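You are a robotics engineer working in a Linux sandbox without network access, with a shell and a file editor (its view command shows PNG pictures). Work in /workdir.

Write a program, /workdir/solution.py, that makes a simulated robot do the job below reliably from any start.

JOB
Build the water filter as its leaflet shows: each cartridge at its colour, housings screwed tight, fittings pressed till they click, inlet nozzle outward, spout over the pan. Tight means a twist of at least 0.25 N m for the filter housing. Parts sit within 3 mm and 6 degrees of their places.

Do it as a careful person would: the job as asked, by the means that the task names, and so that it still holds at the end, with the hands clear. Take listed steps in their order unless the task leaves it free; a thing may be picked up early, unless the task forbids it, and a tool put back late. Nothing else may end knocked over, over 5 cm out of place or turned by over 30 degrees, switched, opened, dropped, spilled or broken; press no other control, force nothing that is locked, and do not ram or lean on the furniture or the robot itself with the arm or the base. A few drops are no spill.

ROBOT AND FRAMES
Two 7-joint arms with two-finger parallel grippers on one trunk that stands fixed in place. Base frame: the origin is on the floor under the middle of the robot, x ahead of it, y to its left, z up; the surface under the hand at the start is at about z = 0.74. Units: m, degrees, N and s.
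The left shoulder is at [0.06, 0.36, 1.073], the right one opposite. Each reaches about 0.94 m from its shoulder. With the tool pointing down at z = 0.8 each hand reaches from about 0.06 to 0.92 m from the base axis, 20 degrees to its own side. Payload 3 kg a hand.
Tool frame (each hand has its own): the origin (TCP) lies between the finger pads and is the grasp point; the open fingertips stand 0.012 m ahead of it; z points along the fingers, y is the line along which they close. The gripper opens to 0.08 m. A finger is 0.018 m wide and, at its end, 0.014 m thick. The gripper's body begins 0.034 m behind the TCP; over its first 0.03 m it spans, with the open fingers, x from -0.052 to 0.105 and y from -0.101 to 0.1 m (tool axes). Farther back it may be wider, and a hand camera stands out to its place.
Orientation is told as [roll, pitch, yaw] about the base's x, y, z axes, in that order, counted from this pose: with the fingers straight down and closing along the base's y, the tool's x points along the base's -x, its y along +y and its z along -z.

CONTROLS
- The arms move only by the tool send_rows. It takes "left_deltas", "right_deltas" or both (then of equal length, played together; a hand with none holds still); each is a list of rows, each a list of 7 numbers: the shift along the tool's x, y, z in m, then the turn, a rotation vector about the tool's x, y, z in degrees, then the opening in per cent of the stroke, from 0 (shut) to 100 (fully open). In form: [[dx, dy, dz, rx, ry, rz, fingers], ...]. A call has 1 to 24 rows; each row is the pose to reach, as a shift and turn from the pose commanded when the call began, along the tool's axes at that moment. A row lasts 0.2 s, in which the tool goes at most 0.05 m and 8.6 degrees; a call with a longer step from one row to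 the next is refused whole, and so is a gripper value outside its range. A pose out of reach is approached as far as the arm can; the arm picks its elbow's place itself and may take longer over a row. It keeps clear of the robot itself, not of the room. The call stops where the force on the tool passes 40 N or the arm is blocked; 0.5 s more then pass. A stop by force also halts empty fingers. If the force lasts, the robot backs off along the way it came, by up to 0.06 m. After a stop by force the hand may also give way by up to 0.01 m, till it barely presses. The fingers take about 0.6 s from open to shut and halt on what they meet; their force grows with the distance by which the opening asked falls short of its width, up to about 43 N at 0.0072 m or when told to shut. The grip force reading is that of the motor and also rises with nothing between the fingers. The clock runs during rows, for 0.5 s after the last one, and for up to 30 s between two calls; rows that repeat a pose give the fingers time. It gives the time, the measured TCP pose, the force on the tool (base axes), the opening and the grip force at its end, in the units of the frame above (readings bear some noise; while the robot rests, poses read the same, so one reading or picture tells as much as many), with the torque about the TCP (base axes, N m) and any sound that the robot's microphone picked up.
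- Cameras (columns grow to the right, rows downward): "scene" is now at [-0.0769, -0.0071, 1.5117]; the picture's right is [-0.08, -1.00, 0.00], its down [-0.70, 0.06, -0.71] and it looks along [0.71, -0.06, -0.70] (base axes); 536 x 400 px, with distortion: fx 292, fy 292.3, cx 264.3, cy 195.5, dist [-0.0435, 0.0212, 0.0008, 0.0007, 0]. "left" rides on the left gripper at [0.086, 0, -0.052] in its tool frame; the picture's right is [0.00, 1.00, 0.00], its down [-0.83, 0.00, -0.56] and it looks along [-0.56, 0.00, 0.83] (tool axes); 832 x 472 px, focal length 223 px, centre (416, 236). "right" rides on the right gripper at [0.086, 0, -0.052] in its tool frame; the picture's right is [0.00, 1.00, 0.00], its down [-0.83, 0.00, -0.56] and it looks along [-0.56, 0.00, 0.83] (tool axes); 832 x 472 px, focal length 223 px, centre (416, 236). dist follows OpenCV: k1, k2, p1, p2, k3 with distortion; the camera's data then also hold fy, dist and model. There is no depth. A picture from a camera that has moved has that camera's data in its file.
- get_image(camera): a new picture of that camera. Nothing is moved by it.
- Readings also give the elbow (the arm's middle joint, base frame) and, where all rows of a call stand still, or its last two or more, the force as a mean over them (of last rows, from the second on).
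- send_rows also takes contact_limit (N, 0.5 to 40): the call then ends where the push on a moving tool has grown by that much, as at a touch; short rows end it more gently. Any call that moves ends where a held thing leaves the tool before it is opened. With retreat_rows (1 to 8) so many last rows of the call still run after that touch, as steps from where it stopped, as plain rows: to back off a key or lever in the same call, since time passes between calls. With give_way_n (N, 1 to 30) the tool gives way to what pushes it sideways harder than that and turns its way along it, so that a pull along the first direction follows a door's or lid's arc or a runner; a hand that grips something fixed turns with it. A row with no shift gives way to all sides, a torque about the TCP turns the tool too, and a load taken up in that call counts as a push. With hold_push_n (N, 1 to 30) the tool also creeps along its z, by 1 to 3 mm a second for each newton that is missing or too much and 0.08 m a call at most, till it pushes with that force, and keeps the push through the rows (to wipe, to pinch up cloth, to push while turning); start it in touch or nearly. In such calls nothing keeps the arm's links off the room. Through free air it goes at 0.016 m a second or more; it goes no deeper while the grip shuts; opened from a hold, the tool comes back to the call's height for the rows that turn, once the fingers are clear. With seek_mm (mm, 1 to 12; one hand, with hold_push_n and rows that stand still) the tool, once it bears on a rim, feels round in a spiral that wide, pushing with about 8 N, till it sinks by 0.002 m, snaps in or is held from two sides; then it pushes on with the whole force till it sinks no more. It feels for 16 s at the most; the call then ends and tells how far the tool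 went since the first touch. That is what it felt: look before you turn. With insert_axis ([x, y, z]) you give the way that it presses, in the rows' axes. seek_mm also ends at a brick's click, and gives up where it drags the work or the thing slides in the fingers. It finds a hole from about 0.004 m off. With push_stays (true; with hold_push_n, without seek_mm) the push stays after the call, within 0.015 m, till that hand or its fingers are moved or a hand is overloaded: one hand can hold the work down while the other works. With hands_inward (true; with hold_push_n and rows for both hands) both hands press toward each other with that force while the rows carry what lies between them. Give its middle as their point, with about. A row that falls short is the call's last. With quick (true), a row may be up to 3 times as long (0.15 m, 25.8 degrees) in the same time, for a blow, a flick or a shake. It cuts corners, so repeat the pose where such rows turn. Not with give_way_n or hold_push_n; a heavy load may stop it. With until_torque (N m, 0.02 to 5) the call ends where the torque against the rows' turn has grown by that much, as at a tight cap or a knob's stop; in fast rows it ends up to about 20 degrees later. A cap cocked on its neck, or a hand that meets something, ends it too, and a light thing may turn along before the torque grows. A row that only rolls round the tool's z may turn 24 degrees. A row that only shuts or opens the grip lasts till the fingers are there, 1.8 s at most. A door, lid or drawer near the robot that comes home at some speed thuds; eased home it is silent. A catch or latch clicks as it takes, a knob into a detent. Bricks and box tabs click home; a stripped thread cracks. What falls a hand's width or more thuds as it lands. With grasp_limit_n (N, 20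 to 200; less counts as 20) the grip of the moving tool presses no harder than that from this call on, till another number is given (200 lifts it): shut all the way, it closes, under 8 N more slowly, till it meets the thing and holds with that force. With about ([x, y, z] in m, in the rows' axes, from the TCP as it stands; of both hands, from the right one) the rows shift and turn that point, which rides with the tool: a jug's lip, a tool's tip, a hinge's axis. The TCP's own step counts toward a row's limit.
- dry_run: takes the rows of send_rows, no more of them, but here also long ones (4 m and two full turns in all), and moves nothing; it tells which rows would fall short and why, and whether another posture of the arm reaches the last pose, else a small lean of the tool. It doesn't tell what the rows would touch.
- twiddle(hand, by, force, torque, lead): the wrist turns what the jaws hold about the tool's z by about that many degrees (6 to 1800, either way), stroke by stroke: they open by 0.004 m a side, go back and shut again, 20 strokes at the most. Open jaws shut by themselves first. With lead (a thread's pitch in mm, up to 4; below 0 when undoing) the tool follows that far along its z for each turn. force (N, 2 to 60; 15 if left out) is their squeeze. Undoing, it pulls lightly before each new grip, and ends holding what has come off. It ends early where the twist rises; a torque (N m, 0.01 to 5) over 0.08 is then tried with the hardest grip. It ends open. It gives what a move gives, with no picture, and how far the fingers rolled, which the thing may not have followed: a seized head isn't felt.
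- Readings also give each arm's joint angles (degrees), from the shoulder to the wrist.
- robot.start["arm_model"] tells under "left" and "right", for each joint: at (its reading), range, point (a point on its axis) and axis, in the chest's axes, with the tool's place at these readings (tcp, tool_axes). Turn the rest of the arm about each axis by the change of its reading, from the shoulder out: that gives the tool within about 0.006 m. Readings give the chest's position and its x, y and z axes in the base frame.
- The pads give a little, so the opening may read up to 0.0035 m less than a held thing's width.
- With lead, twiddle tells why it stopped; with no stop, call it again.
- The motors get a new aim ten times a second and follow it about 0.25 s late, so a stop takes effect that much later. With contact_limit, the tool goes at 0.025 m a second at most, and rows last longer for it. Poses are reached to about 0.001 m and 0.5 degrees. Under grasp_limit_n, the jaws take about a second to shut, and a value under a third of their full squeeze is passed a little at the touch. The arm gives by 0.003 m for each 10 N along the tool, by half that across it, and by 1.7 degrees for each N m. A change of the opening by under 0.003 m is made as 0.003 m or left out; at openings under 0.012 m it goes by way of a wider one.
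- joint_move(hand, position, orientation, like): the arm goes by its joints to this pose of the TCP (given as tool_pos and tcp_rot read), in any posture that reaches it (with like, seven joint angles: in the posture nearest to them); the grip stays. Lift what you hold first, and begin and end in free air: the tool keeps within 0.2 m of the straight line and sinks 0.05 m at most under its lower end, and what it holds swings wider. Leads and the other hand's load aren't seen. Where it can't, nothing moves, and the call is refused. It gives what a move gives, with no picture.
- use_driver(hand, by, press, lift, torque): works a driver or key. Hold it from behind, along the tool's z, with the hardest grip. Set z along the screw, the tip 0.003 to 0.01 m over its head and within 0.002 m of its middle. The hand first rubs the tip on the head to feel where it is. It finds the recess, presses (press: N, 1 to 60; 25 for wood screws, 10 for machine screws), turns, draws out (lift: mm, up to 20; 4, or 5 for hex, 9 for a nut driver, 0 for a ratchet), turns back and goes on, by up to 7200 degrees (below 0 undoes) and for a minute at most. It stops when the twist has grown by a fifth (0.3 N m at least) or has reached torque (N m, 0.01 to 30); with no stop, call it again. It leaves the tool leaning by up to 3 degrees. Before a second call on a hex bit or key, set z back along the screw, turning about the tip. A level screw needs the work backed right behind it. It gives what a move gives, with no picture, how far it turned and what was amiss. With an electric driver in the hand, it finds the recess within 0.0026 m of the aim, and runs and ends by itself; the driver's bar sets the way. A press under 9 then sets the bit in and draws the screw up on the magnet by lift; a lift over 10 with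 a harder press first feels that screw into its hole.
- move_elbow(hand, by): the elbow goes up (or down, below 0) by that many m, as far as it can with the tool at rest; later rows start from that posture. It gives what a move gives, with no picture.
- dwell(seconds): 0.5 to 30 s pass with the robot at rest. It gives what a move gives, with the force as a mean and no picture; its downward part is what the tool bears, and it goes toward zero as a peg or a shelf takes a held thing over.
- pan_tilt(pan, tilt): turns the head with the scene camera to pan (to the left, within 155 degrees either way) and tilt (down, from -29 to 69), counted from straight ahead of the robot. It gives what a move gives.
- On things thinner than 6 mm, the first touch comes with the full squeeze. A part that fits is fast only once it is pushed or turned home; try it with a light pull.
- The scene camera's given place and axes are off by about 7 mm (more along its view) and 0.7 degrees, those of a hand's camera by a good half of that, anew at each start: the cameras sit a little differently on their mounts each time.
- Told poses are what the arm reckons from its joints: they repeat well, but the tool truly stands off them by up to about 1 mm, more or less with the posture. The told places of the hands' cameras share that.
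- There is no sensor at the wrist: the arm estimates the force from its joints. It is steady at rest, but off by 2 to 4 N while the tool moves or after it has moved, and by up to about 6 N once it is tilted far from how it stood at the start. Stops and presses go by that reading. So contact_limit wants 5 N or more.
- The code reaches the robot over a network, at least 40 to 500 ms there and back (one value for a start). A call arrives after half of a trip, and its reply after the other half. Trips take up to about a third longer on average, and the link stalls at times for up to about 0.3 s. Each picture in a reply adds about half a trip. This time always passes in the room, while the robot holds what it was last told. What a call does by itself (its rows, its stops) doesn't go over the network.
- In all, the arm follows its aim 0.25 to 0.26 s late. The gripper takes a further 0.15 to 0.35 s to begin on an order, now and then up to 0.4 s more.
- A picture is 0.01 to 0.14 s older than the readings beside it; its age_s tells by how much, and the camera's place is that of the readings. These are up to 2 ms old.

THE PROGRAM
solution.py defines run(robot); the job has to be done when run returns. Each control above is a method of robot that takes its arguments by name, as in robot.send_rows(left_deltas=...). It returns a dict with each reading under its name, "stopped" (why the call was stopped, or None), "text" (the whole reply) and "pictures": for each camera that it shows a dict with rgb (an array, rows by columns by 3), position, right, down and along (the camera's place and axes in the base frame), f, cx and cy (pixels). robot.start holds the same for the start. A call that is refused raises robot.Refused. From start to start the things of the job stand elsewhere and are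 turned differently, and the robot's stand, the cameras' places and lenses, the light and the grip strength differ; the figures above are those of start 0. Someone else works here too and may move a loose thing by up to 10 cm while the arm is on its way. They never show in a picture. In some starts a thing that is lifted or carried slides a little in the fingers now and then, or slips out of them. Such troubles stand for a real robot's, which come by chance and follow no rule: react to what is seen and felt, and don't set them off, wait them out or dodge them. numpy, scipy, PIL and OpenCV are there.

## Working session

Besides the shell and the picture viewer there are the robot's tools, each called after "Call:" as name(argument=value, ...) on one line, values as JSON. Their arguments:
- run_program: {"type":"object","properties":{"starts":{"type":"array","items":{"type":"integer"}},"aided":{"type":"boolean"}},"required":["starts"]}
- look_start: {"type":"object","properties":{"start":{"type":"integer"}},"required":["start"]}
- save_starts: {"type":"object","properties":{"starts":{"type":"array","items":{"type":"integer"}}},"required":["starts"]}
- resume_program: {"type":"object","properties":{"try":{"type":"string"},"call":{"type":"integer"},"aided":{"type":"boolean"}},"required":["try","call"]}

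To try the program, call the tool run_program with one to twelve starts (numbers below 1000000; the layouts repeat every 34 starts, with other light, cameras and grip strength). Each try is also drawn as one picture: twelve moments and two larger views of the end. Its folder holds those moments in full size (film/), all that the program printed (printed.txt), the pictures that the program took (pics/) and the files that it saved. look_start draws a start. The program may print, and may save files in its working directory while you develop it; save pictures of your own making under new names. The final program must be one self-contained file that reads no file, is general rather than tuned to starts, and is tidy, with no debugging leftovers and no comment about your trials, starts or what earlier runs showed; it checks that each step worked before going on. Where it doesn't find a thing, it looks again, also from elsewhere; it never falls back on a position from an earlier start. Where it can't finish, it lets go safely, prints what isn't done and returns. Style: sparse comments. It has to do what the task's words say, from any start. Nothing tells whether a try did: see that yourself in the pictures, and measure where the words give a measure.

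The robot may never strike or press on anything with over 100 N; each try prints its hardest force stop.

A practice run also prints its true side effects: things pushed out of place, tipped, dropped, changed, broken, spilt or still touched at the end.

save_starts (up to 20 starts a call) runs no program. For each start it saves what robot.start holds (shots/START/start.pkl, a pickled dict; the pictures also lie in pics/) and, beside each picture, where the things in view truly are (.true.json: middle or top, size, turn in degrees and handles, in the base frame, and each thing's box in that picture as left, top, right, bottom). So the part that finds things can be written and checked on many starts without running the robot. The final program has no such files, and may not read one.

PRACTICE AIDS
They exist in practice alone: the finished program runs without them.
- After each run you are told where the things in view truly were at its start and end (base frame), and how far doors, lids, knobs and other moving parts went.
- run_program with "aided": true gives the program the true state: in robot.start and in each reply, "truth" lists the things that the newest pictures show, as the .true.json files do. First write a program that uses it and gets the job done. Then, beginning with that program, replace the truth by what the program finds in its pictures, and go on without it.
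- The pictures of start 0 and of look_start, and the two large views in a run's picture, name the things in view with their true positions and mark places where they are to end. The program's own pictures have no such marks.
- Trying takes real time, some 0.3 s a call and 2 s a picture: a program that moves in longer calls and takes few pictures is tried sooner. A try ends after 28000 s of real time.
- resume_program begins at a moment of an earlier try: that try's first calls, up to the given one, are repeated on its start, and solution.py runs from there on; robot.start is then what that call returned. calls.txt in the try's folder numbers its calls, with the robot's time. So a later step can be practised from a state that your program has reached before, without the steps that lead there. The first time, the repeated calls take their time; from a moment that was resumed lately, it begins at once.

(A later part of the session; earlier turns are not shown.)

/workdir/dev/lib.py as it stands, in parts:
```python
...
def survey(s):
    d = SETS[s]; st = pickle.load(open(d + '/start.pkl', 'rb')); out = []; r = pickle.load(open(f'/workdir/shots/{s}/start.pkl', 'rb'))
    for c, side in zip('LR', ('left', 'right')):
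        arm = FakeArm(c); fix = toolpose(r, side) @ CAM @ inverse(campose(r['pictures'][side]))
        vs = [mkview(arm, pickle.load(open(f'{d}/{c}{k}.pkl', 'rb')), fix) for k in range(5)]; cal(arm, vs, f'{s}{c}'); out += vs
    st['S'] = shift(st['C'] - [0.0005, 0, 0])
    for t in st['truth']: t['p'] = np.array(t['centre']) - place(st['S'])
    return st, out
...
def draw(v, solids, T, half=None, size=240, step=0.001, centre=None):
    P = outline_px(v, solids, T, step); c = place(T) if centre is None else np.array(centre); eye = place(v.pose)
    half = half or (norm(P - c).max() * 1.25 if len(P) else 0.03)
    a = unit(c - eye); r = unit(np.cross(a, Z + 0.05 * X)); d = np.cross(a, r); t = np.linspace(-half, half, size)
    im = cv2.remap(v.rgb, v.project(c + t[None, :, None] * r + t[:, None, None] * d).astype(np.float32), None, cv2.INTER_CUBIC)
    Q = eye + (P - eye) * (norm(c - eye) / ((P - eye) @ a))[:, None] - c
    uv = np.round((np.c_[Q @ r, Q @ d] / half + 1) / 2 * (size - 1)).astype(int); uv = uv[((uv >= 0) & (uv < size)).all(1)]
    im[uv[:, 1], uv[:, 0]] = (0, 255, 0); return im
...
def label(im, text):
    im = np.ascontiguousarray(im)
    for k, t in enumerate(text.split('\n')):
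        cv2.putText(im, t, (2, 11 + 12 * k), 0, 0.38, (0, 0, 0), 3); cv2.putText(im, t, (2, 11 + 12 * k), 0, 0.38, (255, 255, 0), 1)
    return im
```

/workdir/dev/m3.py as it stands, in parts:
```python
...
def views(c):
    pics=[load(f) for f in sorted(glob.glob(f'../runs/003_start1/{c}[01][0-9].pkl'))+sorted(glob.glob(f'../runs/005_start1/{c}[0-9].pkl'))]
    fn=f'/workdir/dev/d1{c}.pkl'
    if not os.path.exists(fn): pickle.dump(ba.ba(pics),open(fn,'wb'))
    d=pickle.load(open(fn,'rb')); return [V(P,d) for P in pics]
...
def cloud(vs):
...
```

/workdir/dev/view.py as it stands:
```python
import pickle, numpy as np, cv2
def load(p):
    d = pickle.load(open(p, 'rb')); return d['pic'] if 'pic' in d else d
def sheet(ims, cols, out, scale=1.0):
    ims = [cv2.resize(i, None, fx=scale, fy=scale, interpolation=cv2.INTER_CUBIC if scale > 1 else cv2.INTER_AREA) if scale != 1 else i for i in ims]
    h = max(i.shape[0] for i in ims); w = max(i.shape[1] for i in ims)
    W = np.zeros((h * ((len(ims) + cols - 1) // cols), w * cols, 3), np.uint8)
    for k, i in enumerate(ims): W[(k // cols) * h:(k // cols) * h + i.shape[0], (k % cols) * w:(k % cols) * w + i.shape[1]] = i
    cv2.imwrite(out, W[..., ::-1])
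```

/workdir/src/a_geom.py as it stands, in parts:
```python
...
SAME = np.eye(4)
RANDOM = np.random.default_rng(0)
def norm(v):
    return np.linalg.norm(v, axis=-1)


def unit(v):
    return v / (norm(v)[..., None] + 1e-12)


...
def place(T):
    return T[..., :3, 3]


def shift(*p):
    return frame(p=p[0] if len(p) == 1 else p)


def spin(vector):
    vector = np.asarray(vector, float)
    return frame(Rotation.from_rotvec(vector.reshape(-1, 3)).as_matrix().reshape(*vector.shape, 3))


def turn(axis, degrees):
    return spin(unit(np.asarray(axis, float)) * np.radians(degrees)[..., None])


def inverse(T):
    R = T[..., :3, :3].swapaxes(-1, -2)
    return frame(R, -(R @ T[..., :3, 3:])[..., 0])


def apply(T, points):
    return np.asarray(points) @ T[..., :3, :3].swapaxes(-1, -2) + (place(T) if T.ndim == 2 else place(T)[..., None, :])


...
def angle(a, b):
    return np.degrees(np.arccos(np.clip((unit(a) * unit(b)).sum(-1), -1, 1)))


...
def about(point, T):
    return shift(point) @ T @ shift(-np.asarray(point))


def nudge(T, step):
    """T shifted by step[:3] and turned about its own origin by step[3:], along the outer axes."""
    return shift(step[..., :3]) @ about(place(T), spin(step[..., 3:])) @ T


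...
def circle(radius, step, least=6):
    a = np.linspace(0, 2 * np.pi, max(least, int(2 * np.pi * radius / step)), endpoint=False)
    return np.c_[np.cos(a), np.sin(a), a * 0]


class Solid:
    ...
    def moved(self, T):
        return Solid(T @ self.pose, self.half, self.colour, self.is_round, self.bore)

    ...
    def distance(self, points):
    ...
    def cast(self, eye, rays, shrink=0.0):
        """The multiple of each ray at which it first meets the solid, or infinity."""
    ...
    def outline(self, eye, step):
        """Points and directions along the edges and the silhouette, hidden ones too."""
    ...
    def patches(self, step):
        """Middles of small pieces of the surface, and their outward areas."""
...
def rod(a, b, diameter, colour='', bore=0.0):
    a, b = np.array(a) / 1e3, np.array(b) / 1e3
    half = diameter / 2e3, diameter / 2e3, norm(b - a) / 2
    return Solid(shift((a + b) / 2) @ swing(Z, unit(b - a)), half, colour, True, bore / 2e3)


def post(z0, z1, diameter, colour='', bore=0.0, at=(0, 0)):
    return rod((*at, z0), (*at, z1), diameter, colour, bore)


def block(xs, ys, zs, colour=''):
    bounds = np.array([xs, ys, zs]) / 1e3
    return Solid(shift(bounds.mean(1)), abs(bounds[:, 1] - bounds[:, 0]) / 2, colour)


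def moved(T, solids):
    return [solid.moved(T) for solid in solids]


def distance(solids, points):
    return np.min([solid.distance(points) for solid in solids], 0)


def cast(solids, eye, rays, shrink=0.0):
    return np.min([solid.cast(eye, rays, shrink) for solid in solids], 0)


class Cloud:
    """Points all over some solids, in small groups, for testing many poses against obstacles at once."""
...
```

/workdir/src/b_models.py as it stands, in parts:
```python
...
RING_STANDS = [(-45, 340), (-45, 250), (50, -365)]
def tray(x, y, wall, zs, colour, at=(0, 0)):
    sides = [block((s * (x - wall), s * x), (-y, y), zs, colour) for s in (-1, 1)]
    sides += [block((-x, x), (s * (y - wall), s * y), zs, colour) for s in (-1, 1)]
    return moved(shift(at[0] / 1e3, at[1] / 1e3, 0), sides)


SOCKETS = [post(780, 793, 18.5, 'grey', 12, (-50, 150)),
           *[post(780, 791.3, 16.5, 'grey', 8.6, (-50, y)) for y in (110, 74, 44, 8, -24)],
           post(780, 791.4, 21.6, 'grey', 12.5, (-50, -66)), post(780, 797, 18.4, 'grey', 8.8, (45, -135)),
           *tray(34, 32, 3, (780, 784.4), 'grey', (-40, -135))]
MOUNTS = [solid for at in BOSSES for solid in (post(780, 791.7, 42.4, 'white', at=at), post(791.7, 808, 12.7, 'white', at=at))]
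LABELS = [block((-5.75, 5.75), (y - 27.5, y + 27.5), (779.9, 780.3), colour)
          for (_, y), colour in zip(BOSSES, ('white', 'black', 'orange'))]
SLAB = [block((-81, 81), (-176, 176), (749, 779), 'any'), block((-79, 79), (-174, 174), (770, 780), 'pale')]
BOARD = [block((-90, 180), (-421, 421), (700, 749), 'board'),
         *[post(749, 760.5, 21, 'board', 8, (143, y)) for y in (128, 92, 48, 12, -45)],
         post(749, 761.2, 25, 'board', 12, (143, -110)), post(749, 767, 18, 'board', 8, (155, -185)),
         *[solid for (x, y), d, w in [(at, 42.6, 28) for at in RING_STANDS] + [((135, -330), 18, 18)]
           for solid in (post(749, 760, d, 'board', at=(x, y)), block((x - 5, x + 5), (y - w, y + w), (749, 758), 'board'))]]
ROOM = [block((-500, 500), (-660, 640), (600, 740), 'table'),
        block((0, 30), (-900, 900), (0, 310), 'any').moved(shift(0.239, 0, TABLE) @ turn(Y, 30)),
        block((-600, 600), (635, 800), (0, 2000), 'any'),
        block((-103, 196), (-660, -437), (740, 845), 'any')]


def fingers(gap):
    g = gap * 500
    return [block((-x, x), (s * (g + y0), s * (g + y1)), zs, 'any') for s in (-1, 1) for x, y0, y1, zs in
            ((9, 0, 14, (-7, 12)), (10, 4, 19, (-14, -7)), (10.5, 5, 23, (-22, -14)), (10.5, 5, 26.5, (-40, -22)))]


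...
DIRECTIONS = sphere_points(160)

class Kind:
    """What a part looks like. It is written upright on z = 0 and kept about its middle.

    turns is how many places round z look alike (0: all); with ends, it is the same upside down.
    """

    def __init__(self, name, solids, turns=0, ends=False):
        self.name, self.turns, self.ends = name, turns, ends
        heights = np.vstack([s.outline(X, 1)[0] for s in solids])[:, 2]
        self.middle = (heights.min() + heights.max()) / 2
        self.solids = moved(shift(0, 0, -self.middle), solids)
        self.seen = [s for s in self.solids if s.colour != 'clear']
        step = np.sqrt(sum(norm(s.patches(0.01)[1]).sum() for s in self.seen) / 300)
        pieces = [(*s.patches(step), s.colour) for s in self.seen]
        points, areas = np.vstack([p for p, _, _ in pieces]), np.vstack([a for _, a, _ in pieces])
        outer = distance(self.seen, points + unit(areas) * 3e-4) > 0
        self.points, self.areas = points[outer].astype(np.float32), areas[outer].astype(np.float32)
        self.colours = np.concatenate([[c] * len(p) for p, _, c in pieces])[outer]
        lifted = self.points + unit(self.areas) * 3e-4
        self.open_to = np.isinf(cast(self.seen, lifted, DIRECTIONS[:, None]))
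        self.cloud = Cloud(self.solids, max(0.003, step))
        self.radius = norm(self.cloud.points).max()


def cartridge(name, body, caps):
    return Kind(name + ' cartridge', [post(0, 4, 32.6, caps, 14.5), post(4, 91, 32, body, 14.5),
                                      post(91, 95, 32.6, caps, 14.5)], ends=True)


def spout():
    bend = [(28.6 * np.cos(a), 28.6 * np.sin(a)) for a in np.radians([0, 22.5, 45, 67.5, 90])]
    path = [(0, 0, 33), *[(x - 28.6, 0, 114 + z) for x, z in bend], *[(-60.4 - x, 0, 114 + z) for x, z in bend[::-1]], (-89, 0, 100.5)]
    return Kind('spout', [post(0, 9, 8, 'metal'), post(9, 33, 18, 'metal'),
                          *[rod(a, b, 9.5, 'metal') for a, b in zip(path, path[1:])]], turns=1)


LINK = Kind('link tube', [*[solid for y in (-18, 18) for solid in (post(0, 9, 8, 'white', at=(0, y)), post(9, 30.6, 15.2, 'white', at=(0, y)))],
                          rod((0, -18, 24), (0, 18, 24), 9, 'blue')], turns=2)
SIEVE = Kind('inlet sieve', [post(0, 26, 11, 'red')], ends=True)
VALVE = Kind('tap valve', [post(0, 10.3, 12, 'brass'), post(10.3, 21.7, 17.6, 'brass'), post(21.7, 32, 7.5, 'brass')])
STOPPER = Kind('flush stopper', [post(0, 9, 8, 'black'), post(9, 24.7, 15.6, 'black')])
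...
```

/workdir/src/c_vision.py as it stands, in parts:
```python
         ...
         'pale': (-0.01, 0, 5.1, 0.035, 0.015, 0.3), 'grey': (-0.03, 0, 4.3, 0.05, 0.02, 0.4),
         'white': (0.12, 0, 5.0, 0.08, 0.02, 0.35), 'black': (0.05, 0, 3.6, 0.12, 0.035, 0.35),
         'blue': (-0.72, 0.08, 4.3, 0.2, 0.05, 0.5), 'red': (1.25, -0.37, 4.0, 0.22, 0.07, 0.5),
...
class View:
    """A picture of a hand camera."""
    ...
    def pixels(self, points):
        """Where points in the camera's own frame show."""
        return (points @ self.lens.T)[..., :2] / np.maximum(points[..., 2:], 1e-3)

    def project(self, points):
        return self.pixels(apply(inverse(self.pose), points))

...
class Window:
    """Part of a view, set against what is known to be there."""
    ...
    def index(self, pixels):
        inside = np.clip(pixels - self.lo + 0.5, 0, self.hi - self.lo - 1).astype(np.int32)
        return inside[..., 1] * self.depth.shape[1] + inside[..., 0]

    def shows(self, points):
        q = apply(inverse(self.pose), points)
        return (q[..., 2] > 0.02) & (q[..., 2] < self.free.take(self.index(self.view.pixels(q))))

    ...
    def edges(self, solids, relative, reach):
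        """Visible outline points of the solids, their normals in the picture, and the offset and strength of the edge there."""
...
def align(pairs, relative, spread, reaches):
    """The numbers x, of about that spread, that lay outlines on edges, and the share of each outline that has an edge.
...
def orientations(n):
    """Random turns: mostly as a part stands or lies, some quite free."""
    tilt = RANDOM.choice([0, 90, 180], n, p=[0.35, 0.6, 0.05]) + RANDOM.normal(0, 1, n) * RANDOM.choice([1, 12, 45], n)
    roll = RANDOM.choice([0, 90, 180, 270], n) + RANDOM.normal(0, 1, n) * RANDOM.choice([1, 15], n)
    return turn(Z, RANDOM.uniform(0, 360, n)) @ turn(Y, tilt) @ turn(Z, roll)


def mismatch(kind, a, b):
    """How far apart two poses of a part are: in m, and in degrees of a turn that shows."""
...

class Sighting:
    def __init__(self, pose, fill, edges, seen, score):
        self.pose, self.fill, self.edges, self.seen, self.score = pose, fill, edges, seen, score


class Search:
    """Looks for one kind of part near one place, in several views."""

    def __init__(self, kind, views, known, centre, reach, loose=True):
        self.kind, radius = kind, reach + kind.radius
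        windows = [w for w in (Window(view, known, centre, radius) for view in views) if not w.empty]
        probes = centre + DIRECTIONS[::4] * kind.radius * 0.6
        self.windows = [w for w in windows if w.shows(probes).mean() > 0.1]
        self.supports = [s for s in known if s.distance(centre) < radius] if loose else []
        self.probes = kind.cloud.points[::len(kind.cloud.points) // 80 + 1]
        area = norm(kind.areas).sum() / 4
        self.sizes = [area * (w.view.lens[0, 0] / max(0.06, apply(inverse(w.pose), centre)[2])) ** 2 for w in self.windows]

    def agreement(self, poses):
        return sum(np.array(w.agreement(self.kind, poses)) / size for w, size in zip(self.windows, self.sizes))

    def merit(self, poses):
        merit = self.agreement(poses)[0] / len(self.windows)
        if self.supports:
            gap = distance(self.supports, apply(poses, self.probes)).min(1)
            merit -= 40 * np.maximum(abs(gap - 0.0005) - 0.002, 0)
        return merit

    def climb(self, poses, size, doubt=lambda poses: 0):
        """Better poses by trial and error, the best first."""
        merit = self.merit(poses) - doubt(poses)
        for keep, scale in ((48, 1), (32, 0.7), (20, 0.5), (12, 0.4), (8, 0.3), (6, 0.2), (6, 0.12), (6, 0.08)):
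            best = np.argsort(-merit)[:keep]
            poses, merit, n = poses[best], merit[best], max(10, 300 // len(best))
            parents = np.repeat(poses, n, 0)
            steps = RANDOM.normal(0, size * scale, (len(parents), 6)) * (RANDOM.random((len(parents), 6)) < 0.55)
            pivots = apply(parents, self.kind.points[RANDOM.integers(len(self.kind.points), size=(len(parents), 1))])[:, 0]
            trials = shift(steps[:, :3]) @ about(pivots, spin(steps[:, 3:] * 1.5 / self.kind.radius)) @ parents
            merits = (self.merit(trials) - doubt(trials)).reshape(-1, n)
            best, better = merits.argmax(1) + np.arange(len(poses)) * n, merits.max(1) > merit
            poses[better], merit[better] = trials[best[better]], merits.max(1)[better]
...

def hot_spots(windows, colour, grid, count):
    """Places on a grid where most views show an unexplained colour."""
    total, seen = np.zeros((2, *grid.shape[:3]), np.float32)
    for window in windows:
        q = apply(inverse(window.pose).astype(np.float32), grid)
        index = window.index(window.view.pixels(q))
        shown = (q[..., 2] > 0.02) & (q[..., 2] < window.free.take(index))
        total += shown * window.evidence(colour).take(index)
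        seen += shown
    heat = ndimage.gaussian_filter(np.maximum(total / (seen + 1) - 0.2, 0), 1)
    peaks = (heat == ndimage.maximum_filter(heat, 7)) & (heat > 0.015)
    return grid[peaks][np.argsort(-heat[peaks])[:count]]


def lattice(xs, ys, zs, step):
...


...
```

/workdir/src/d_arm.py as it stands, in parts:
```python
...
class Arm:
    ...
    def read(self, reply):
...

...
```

View /tmp/a.png

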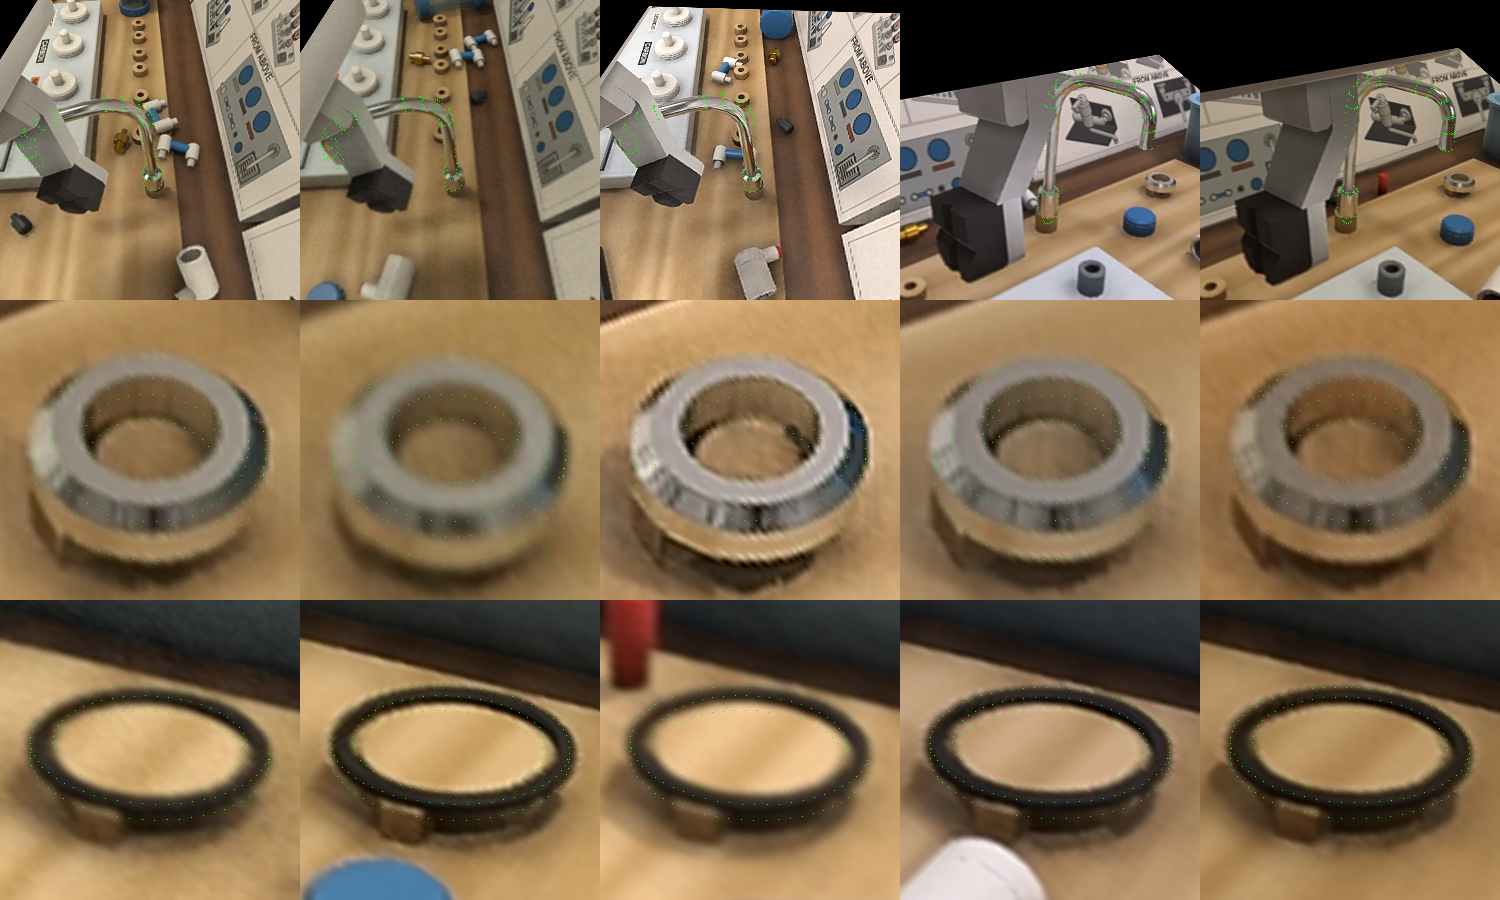

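```bash
cd /workdir
python - <<'E'
p='src/b_models.py'; s=open(p).read()
a=s.index("class Kind:")
s=s[:a]+'''class Kind:
    """What a part looks like and how it can be held. It is written upright on z = 0 and kept about its middle.

    turns is how many places round z look alike (0: all); with ends, it is the same upside down.
    A grip is two ends of the line that the pads press on, the width there, and the closing axis (None: any across z).
    key is the colour that gives it away, upright how much likelier it stands than not, homes the stands made for it.
    """

    def __init__(self, name, solids, grips=(), key='', turns=0, ends=False, upright=0.0, homes=()):
        self.name, self.key, self.turns, self.ends, self.upright = name, key, turns, ends, upright
        heights = np.vstack([s.outline(X, 1)[0] for s in solids])[:, 2]
        self.middle = (heights.min() + heights.max()) / 2
        self.solids = moved(shift(0, 0, -self.middle), solids)
        self.grips = [(np.array(line) / 1e3 - Z * self.middle, width / 1e3, axis) for line, width, axis in grips]
        self.homes = [self.standing(*home) for home in homes]
        self.seen = [s for s in self.solids if s.colour != 'clear']
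        step = np.sqrt(sum(norm(s.patches(0.01)[1]).sum() for s in self.seen) / 300)
        pieces = [(*s.patches(step), s.colour) for s in self.seen]
        points, areas = np.vstack([p for p, _, _ in pieces]), np.vstack([a for _, a, _ in pieces])
        outer = distance(self.seen, points + unit(areas) * 3e-4) > 0
        self.points, self.areas = points[outer].astype(np.float32), areas[outer].astype(np.float32)
        self.colours = np.concatenate([[c] * len(p) for p, _, c in pieces])[outer]
        lifted = self.points + unit(self.areas) * 3e-4
        self.open_to = np.isinf(cast(self.seen, lifted, DIRECTIONS[:, None]))
        self.cloud = Cloud(self.solids, max(0.003, step))
        self.radius = norm(self.cloud.points).max()

    def standing(self, x, y, z, yaw=0):
        return shift(x / 1e3, y / 1e3, z / 1e3 + self.middle) @ turn(Z, yaw)


def girth(z0, z1, width, axis=None):
    return ((0, 0, z0), (0, 0, z1)), width, axis


def cartridge(name, body, caps):
    return Kind(name + ' cartridge', [post(0, 4, 32.6, caps, 14.5), post(4, 91, 32, body, 14.5), post(91, 95, 32.6, caps, 14.5)],
                [girth(4, 91, 32)], body, ends=True)


def spout():
    bend = [(28.6 * np.cos(a), 28.6 * np.sin(a)) for a in np.radians([0, 22.5, 45, 67.5, 90])]
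    path = [(0, 0, 33), *[(x - 28.6, 0, 114 + z) for x, z in bend], *[(-60.4 - x, 0, 114 + z) for x, z in bend[::-1]], (-89, 0, 100.5)]
    tube = [rod(a, b, 9.5, 'metal') for a, b in zip(path, path[1:])]
    return Kind('spout', [post(0, 9, 8, 'metal'), post(9, 33, 18, 'metal'), *tube],
                [girth(45, 114, 9.5, Y), (((0, 0, 110), (-5, 0, 132)), 9.5, Y)], 'metal', turns=1, homes=[(155, -185, 758, 15)])


LINK = Kind('link tube', [*[post(*zs, d, 'white', at=(0, y)) for y in (-18, 18) for zs, d in (((0, 9), 8), ((9, 30.6), 15.2))],
                          rod((0, -18, 24), (0, 18, 24), 9, 'blue')],
            [girth(9, 30.6, 51.2, Y), (((0, -9, 24), (0, 9, 24)), 9, X), *[(((0, y, 9), (0, y, 30.6)), 15.2, X) for y in (-18, 18)]],
            'blue', turns=2)
SIEVE = Kind('inlet sieve', [post(0, 26, 11, 'red')], [girth(0, 26, 11)], 'red', ends=True)
VALVE = Kind('tap valve', [post(0, 10.3, 12, 'brass'), post(10.3, 21.7, 17.6, 'brass'), post(21.7, 32, 7.5, 'brass')],
             [girth(10.3, 21.7, 17.6)], 'brass')
STOPPER = Kind('flush stopper', [post(0, 9, 8, 'black'), post(9, 24.7, 15.6, 'black')], [girth(9, 24.7, 15.6)], 'black')
ELBOW = Kind('inlet elbow', [post(0, 28, 27, 'white', 20), post(28, 37.5, 27, 'white'), post(37.5, 40, 22.5, 'white'),
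                             rod((0, 10, 32), (0, 27, 32), 13, 'white'), rod((0, 27, 32), (0, 30.7, 32), 11, 'red')],
             [girth(0, 37.5, 27)], 'white', turns=1)
COLLAR = Kind('spout collar', [post(0, 5.5, 33, 'metal', 19.6), post(5.5, 9, 28, 'metal', 19.6)], [girth(0, 5.5, 33)],
              'metal', upright=0.15, homes=[(135, -330, 758)])
PAN = Kind('drip pan', [block((-30, 30), (-28, 28), (0, 2.5), 'black'), *tray(30, 28, 3, (0, 18), 'black')],
           [girth(0, 18, 56, Y), girth(0, 18, 60, X)], 'black', turns=2, upright=0.15)
KNOB = Kind('tap knob', [post(0, 11, 29.5, 'blue', 8), post(11, 15, 29.5, 'blue'), post(15, 17, 26.5, 'blue')],
            [girth(0, 15, 29.5)], 'blue', upright=0.15)
RING = Kind('sealing ring', [post(0, 4, 54, 'black', 44)], [girth(0, 4, 54)], 'black', ends=True,
            homes=[(x, y, 758) for x, y in RING_STANDS])
GRID = Kind('drip grid', [*[block((x - 2, x + 2), (-24, 24), (10, 12.5), 'metal') for x in range(-24, 25, 8)],
                          *[block((-26, 26), (s * 20, s * 23.5), (0, 10), 'metal') for s in (-1, 1)],
                          block((-10, 10), (-1.25, 1.25), (12.5, 24.5), 'metal')],
            [girth(12.5, 24.5, 2.5, Y), girth(0, 12.5, 48, Y)], 'metal', turns=2, upright=0.1)
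CARTRIDGES = [cartridge('sediment', 'white', 'blue'), cartridge('carbon', 'black', 'white'), cartridge('mineral', 'orange', 'white')]
HOUSING = Kind('filter housing', [post(0, 14, 55.3, 'blue', 46), post(14, 104.4, 51, 'clear', 46),
                                  post(104.4, 118, 55.3, 'blue'), post(118, 121, 51, 'blue')],
               [girth(104.4, 118, 55.3), girth(26, 92, 51)], 'blue')
SPOUT = spout()
'''
s=s.replace("def fingers(gap):","FIXED = ROOM + BOARD + SLAB + SOCKETS + MOUNTS + LABELS\n\n\ndef fingers(gap):").replace("(740, 845), 'any')]\n\n\nFIXED","(740, 845), 'any')]\nFIXED")
open(p,'w').write(s)

p='src/c_vision.py'; s=open(p).read()
s=s.replace("'black': (0.05, 0, 3.6, 0.12, 0.035, 0.35)","'black': (0.15, 0.003, 3.55, 0.19, 0.03, 0.32)")
a=s.index("class Sighting:"); b=s.index("def hot_spots")
s=s[:a]+'''class Sighting:
    """A pose of a part, with how well its colours fill its shape and what share of its outline lies on edges."""

    def __init__(self, search, pose, matches):
        total, self.seen = search.agreement(pose[None])[:, 0]
        self.pose, self.merit, self.matches, self.lead = pose, search.merit(pose[None])[0], matches, 1
        self.fill, self.edges = total / (self.seen + 0.05), matches.sum() / (len(matches) + 5)
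        self.good = self.edges > 0.36 and self.fill > -0.1 and self.edges + self.fill / 4 > 0.45 and self.seen > 0.4


class Search:
    """Looks for one kind of part near one place, in several views."""

    def __init__(self, kind, views, known, centre, reach, loose=True):
        self.kind, radius = kind, reach + kind.radius
        known = [s for s in known if any(s.hides(place(view.pose), centre, radius) for view in views)]
        windows = [w for w in (Window(view, known, centre, radius) for view in views) if not w.empty]
        shares = np.array([w.shows(centre + DIRECTIONS[::4] * kind.radius * 0.6).mean() for w in windows])
        scales = np.array([w.view.lens[0, 0] / max(0.06, apply(inverse(w.pose), centre)[2]) for w in windows])
        chosen = [k for k in np.argsort(-shares * scales)[:7] if shares[k] > 0.1]
        self.windows, self.sizes = [windows[k] for k in chosen], norm(kind.areas).sum() / 4 * scales[chosen] ** 2
        self.supports = [s for s in known if s.distance(centre) < radius] if loose else []
        self.probes = kind.cloud.points[::len(kind.cloud.points) // 80 + 1]

    def agreement(self, poses):
        return sum(np.array(w.agreement(self.kind, poses)) / size for w, size in zip(self.windows, self.sizes))

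    def merit(self, poses):
        merit = self.agreement(poses)[0] / len(self.windows)
        if self.supports:
            gap = distance(self.supports, apply(poses, self.probes)).min(1)
            merit -= 40 * np.maximum(abs(gap - 0.0005) - 0.002, 0)
        return merit

    def climb(self, poses, size, doubt=lambda poses: 0):
        """Better poses by trial and error, the best first."""
        merit = self.merit(poses) - doubt(poses)
        for keep, scale in ((48, 1), (32, 0.7), (20, 0.5), (12, 0.4), (8, 0.3), (6, 0.2), (6, 0.12), (6, 0.08)):
            best = np.argsort(-merit)[:keep]
            poses, merit = poses[best], merit[best]
            n = max(10, min(60, 300 // len(best)))
            parents = np.repeat(poses, n, 0)
            steps = RANDOM.normal(0, size * scale, (len(parents), 6)) * (RANDOM.random((len(parents), 6)) < 0.55)
            pivots = apply(parents, self.kind.points[RANDOM.integers(len(self.kind.points), size=(len(parents), 1))])[:, 0]
            trials = shift(steps[:, :3]) @ about(pivots, spin(steps[:, 3:] * 1.5 / self.kind.radius)) @ parents
            merits = (self.merit(trials) - doubt(trials)).reshape(-1, n)
            best, better = merits.argmax(1) + np.arange(len(poses)) * n, merits.max(1) > merit
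            poses[better], merit[better] = trials[best[better]], merits.max(1)[better]
        return poses[np.argsort(-merit)]

    def refine(self, pose, spread=(0.003,) * 3 + (0.15,) * 3, axes=SAME, reaches=(3, 2.5, 2, 1.5, 1.5)):
        """Fit the outline; the spread of the pose counts along the given axes. Each view may be a little off."""
        cameras = inverse(np.array([w.pose for w in self.windows]))
        posed = lambda x: nudge(pose, (x[:6].reshape(2, 3) @ axes[:3, :3].T).ravel())
        play = [0.0004 if len(cameras) > 1 else 1e-6] * 3 * len(cameras)
        x, matches = align([(w, self.kind.seen) for w in self.windows],
                           lambda x: cameras @ shift(x[6:].reshape(-1, 3)) @ posed(x), [*spread, *play], reaches)
        return Sighting(self, posed(x), matches)

    def rivals(self, pose):
        """The same part in the same place, but the other way round."""
        flips = [turn(axis, 180) for axis in (X, Y, Z)[:3 if self.kind.turns == 1 else 2 if self.kind.turns else 1]]
        flips = flips * (not self.kind.ends) + [turn(Z, 90)] * (self.kind.turns == 2)
        return [pose @ flip for flip in flips]

    def scores(self, found):
        most = max(len(f.matches) for f in found) + 5
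        return [f.merit + 1.5 * (f.matches - 0.3).sum() / most + self.kind.upright * (f.pose[2, 2] > 0.7) for f in found]

    def best(self, starts, given=()):
        """The best fit from the given poses and from many rough ones, with its lead over any other way of lying."""
        if not self.windows:
            return None
        picks = list(given)
        for pose in self.climb(starts, min(0.006, self.kind.radius / 4)) if len(starts) else ():
            if all(np.any(np.array(mismatch(self.kind, pose, other)) > (0.003, 15)) for other in picks):
                picks.append(pose)
        found = [self.refine(pose) for pose in picks[:len(given) + 3]]
        best = found[np.argmax(self.scores(found))]
        if best.edges > 0.22:
            for rival in self.rivals(best.pose):
                found += [self.refine(pose) for pose in (rival, self.climb(rival[None], 0.003)[0])]
            scores = self.scores(found)
            best = found[np.argmax(scores)]
            others = [score for score, f in zip(scores, found) if mismatch(self.kind, best.pose, f.pose)[1] > 30]
            best.lead = max(scores) - max(others + [max(scores) - 1])
        return best if best.good else None

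    def around(self, seed):
        """Rough poses that put some point of the key colour at the seed."""
        points = self.kind.points[self.kind.colours == self.kind.key]
        n = 1500 if self.kind.radius < 0.03 else 3000
        points = points[RANDOM.integers(len(points), size=(n, 2))].mean(1)
        return shift(seed + RANDOM.normal(0, 0.002, (n, 3))) @ orientations(n) @ shift(-points)


'''+s[b:]
s=s.replace("        known = [s for s in known if any(s.hides(place(view.pose), centre, radius) for view in views)]\n","")
open(p,'w').write(s)
E
cat > src/e_bench.py <<'E'


# What is on the bench, and finding it.

LARGE = [CARTRIDGES[2], HOUSING, CARTRIDGES[1], CARTRIDGES[0], SPOUT]
SMALL = [PAN, KNOB, LINK, ELBOW, COLLAR, GRID, RING, SIEVE, VALVE, STOPPER]


class Part:
    """One part: its pose is None while it is missing, and counts from the tool while it is held."""

    def __init__(self, kind):
        self.kind, self.pose, self.last, self.held, self.fitted = kind, None, None, False, False


class Bench:
    def __init__(self):
        self.parts = [Part(kind) for kind in LARGE + SMALL for _ in range({HOUSING: 3, RING: 3, LINK: 2}.get(kind, 1))]

    def known(self, *without):
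        placed = [p for p in self.parts if p.pose is not None and not p.held and p not in without]
        return FIXED + [solid for p in placed for solid in moved(p.pose, p.kind.solids)]

    def missing(self, kind=None):
        return [p for p in self.parts if p.pose is None and kind in (None, p.kind)]

    def sweep(self, kind, views, area, tries):
        """Look for the missing parts of one kind: on their stands, and wherever their colour shows in the area."""
        known, wanted = self.known(), self.missing(kind)
        grid = lattice(*area, (0.744, 0.79 + min(kind.radius, 0.07)), 0.004)
        spots = hot_spots([Window(view, known) for view in views], kind.key, grid, 40)
        spots = spots[distance(ROOM[1:] + known[len(FIXED):], spots) > 0.002]
        for seed, home in [(place(home), [home]) for home in kind.homes] + [(spot, []) for spot in spots]:
            fresh = [solid for p in wanted if p.pose is not None for solid in moved(p.pose, kind.solids)]
            if not self.missing(kind) or tries < 0:
                return
            if any(norm(place(p.pose) - seed) < 0.01 for p in self.parts if p.kind is kind and p.pose is not None):
                continue
            if fresh and distance(fresh, seed) < 0.004:
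                continue
            search = Search(kind, views, known + fresh, seed, 0.01 if home else kind.radius)
            found = search.best([] if home else search.around(seed), home)
            if found:
                self.missing(kind)[0].pose = found.pose
            tries -= not (found or home)

    def take_stock(self, views, area=((-0.3, 0.24), (-0.46, 0.56))):
        for kinds, tries in ((LARGE, 1), (LARGE, 3), (SMALL, 2), (LARGE + SMALL, 6)):
            for kind in kinds:
                if self.missing(kind):
                    self.sweep(kind, views, area, tries)
E
cat > dev/inv.py <<'E'
import sys; sys.path.insert(0,'/workdir/dev')
from lib import *
_best=Search.best
def best(self,starts,given=()):
    f=_best(self,starts,given); N[0]+=1
    if f: FOUND.append((self,f))
    return f
Search.best=best
ims=[]
for s in map(int,sys.argv[2:]):
    st,V=survey(s); T0=time.time(); FOUND=[]; N=[0]
    B=Bench(); B.take_stock(V)
    for S,f in FOUND:
        kind=S.kind
        tr=sorted([(norm(u['p']-place(f.pose))*1e3,u['tilt']) for u in st['truth'] if u['name']==kind.name]+[(-1,-1)]*(not any(u['name']==kind.name for u in st['truth'])))[0]
        tilt=angle(f.pose[:3,2],Z); tl=min(tilt,180-tilt) if kind.ends else tilt
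        if tr[0]>(9 if kind is ELBOW else 3) or tr[1]>=0 and abs(tl-tr[1])>6 or f.lead<0.08 or f.edges<0.42:
            print(f'{s} {kind.name:19s} fill {f.fill:.2f} edge {f.edges:.2f} seen {f.seen:.1f} lead {f.lead:.2f} tilt {tilt:.0f} true {tr[1]} err {tr[0]:.1f} {(place(f.pose)*1e3).round()}',flush=True)
        if kind in (VALVE,STOPPER,KNOB,ELBOW,LINK):
            w=max(S.windows,key=lambda w:w.agreement(kind,f.pose[None])[1][0])
            ims.append(label(draw(w.view,kind.solids,f.pose,size=150,step=kind.radius/12),f'{s} {f.fill:.2f} {f.edges:.2f} {f.lead:.2f}'))
    print(s,'missing',[p.kind.name for p in B.missing()],'searches',N[0],'total %.0f s'%(time.time()-T0))
    pickle.dump([(p.kind.name,p.pose) for p in B.parts],open(f'/workdir/dev/cache/inv{s}.pkl','wb'))
sheet(ims,12,f'/tmp/inv{sys.argv[1]}.png')
E
export OMP_NUM_THREADS=1 OPENBLAS_NUM_THREADS=1; (python dev/inv.py A 0 1 2 3 4 > /tmp/A.txt 2>&1 & python dev/inv.py B 5 8 10 14 15 > /tmp/B.txt 2>&1; wait); cat /tmp/A.txt /tmp/B.txt
```

```text
0 filter housing      fill 0.21 edge 0.40 seen 6.8 lead 0.04 tilt 90 true 90 err 2.0 [ 89. 401. 778.]
0 drip pan            fill 0.73 edge 0.65 seen 4.7 lead 0.13 tilt 178 true 0 err 0.8 [ -74. -323.  758.]
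0 inlet elbow         fill 0.63 edge 0.41 seen 6.6 lead 0.11 tilt 117 true 131 err 8.0 [ 191. -277.  762.]
0 missing [] searches 27 total 45 s
1 drip pan            fill 0.65 edge 0.71 seen 6.4 lead 0.04 tilt 179 true 0 err 0.7 [ -35. -245.  757.]
1 inlet elbow         fill 0.80 edge 0.62 seen 8.4 lead 0.28 tilt 90 true 90 err 9.9 [  67. -282.  764.]
1 missing ['spout'] searches 37 total 59 s
2 drip pan            fill 0.69 edge 0.60 seen 5.2 lead 0.06 tilt 179 true 0 err 1.4 [ -52. -278.  759.]
2 inlet elbow         fill 0.75 edge 0.57 seen 8.8 lead 0.43 tilt 92 true 90 err 9.6 [  97. -280.  764.]
2 drip grid           fill 0.84 edge 0.59 seen 4.8 lead 0.06 tilt 6 true 0 err 2.7 [ -73. -370.  763.]
2 sealing ring        fill 0.98 edge 0.38 seen 2.8 lead 1.00 tilt 139 true 0 err 387.7 [-281.  -47.  837.]
2 missing ['spout'] searches 51 total 66 s
3 drip pan            fill 0.54 edge 0.55 seen 5.9 lead 0.06 tilt 0 true 0 err 1.0 [-191. -143.  749.]
3 missing [] searches 34 total 48 s
4 drip pan            fill 0.54 edge 0.70 seen 6.7 lead 0.03 tilt 179 true 0 err 0.5 [ -14. -278.  758.]
4 inlet elbow         fill 0.79 edge 0.65 seen 7.5 lead 0.32 tilt 90 true 90 err 9.7 [ 153. -274.  763.]
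4 missing [] searches 25 total 37 s
5 drip pan            fill 0.52 edge 0.59 seen 6.1 lead 0.01 tilt 1 true 0 err 1.2 [ -63. -243.  759.]
5 inlet elbow         fill 0.78 edge 0.38 seen 7.1 lead 0.01 tilt 103 true 90 err 311.8 [-151. -328.  754.]
5 drip grid           fill 0.36 edge 0.40 seen 2.5 lead 0.05 tilt 14 true 0 err 7.8 [-149. -332.  760.]
5 missing [] searches 28 total 53 s
8 drip pan            fill 0.61 edge 0.65 seen 5.6 lead 0.11 tilt 171 true 9 err 1.3 [-109. -277.  754.]
8 drip grid           fill 0.75 edge 0.65 seen 5.5 lead 0.20 tilt 13 true 12 err 3.5 [ -92. -360.  760.]
8 missing [] searches 25 total 40 s
10 inlet elbow         fill 0.62 edge 0.47 seen 7.8 lead 0.09 tilt 92 true 0 err 72.5 [ -12. -278.  762.]
10 drip grid           fill 0.32 edge 0.45 seen 5.7 lead 0.12 tilt 11 true 0 err 8.9 [  -8. -285.  770.]
10 missing [] searches 28 total 46 s
14 drip pan            fill 0.70 edge 0.61 seen 4.8 lead 0.07 tilt 173 true 8 err 1.0 [-116. -276.  754.]
14 missing [] searches 48 total 60 s
15 drip pan            fill 0.47 edge 0.59 seen 5.7 lead 0.04 tilt 0 true 0 err 0.7 [-221. -108.  750.]
15 inlet elbow         fill 0.75 edge 0.49 seen 6.3 lead 0.07 tilt 89 true 0 err 159.6 [ -35. -376.  763.]
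15 drip grid           fill 0.32 edge 0.52 seen 3.4 lead 0.10 tilt 13 true 0 err 10.5 [ -35. -377.  771.]
15 missing [] searches 29 total 48 s
```

```bash
cd /workdir && cat > /tmp/t.py <<'E'
import sys; sys.path.insert(0,'/workdir/dev')
from lib import *
def show(S,f,w,size=300):
    kind=S.kind; rel=inverse(w.pose)@f.pose
    P,n,off,st=w.edges(kind.seen,rel,1.5); m=np.minimum(2*st,1)*np.exp(-(off/0.8)**2)
    c=w.view.project(place(f.pose)[None])[0]; uv=w.view.pixels(apply(rel,P)); h=abs(uv-c).max()*1.2
    M=np.array([[size/2/h,0,size/2-c[0]*size/2/h],[0,size/2/h,size/2-c[1]*size/2/h]])
    im=cv2.warpAffine((255*(w.view.rgb/255.)**0.7).astype(np.uint8),M,(size,size),flags=cv2.INTER_CUBIC)
    for (u,v),k in zip(uv@M[:,:2].T+M[:,2],m): cv2.circle(im,(int(u),int(v)),1,(int(255*(1-k)),int(255*k),0),-1)
    return im
ims=[]
for s,kind,T in ((0,PAN,None),(1,SPOUT,SPOUT.homes[0]),(2,SPOUT,SPOUT.homes[0])):
    st,V=survey(s); inv=dict(pickle.load(open(f'/workdir/dev/cache/inv{s}.pkl','rb')))
    Ts=[T] if T is not None else [inv[kind.name],inv[kind.name]@turn(X,180)]
    for T in Ts:
        S=Search(kind,V,FIXED,place(T),0.01); f=S.refine(T); print(kind.name,f.fill,f.edges,f.merit,len(f.matches),f.matches.sum(),f.seen)
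        ims+=[show(S,f,w) for w in S.windows[:5]]
sheet(ims,5,'/tmp/a.png')
E
python /tmp/t.py; sed -n '3,11p' /tmp/t.py >> dev/lib.py
```

```text
drip pan 0.7066172404118025 0.6441424674156646 0.7136697472508055 929 601.6290645662308 4.999903302917524
drip pan 0.6492725260251295 0.5861751002929361 0.6028954049312244 1056 621.9317814108051 4.592853199273442
spout 0.058987521585992395 0.42797702153078865 0.055545983579211734 1427 612.8630948320894 6.54159555445392
spout 0.14147087625994745 0.4024623524258064 0.12378464219817868 1322 534.0675416690451 6.0748825079382645
```

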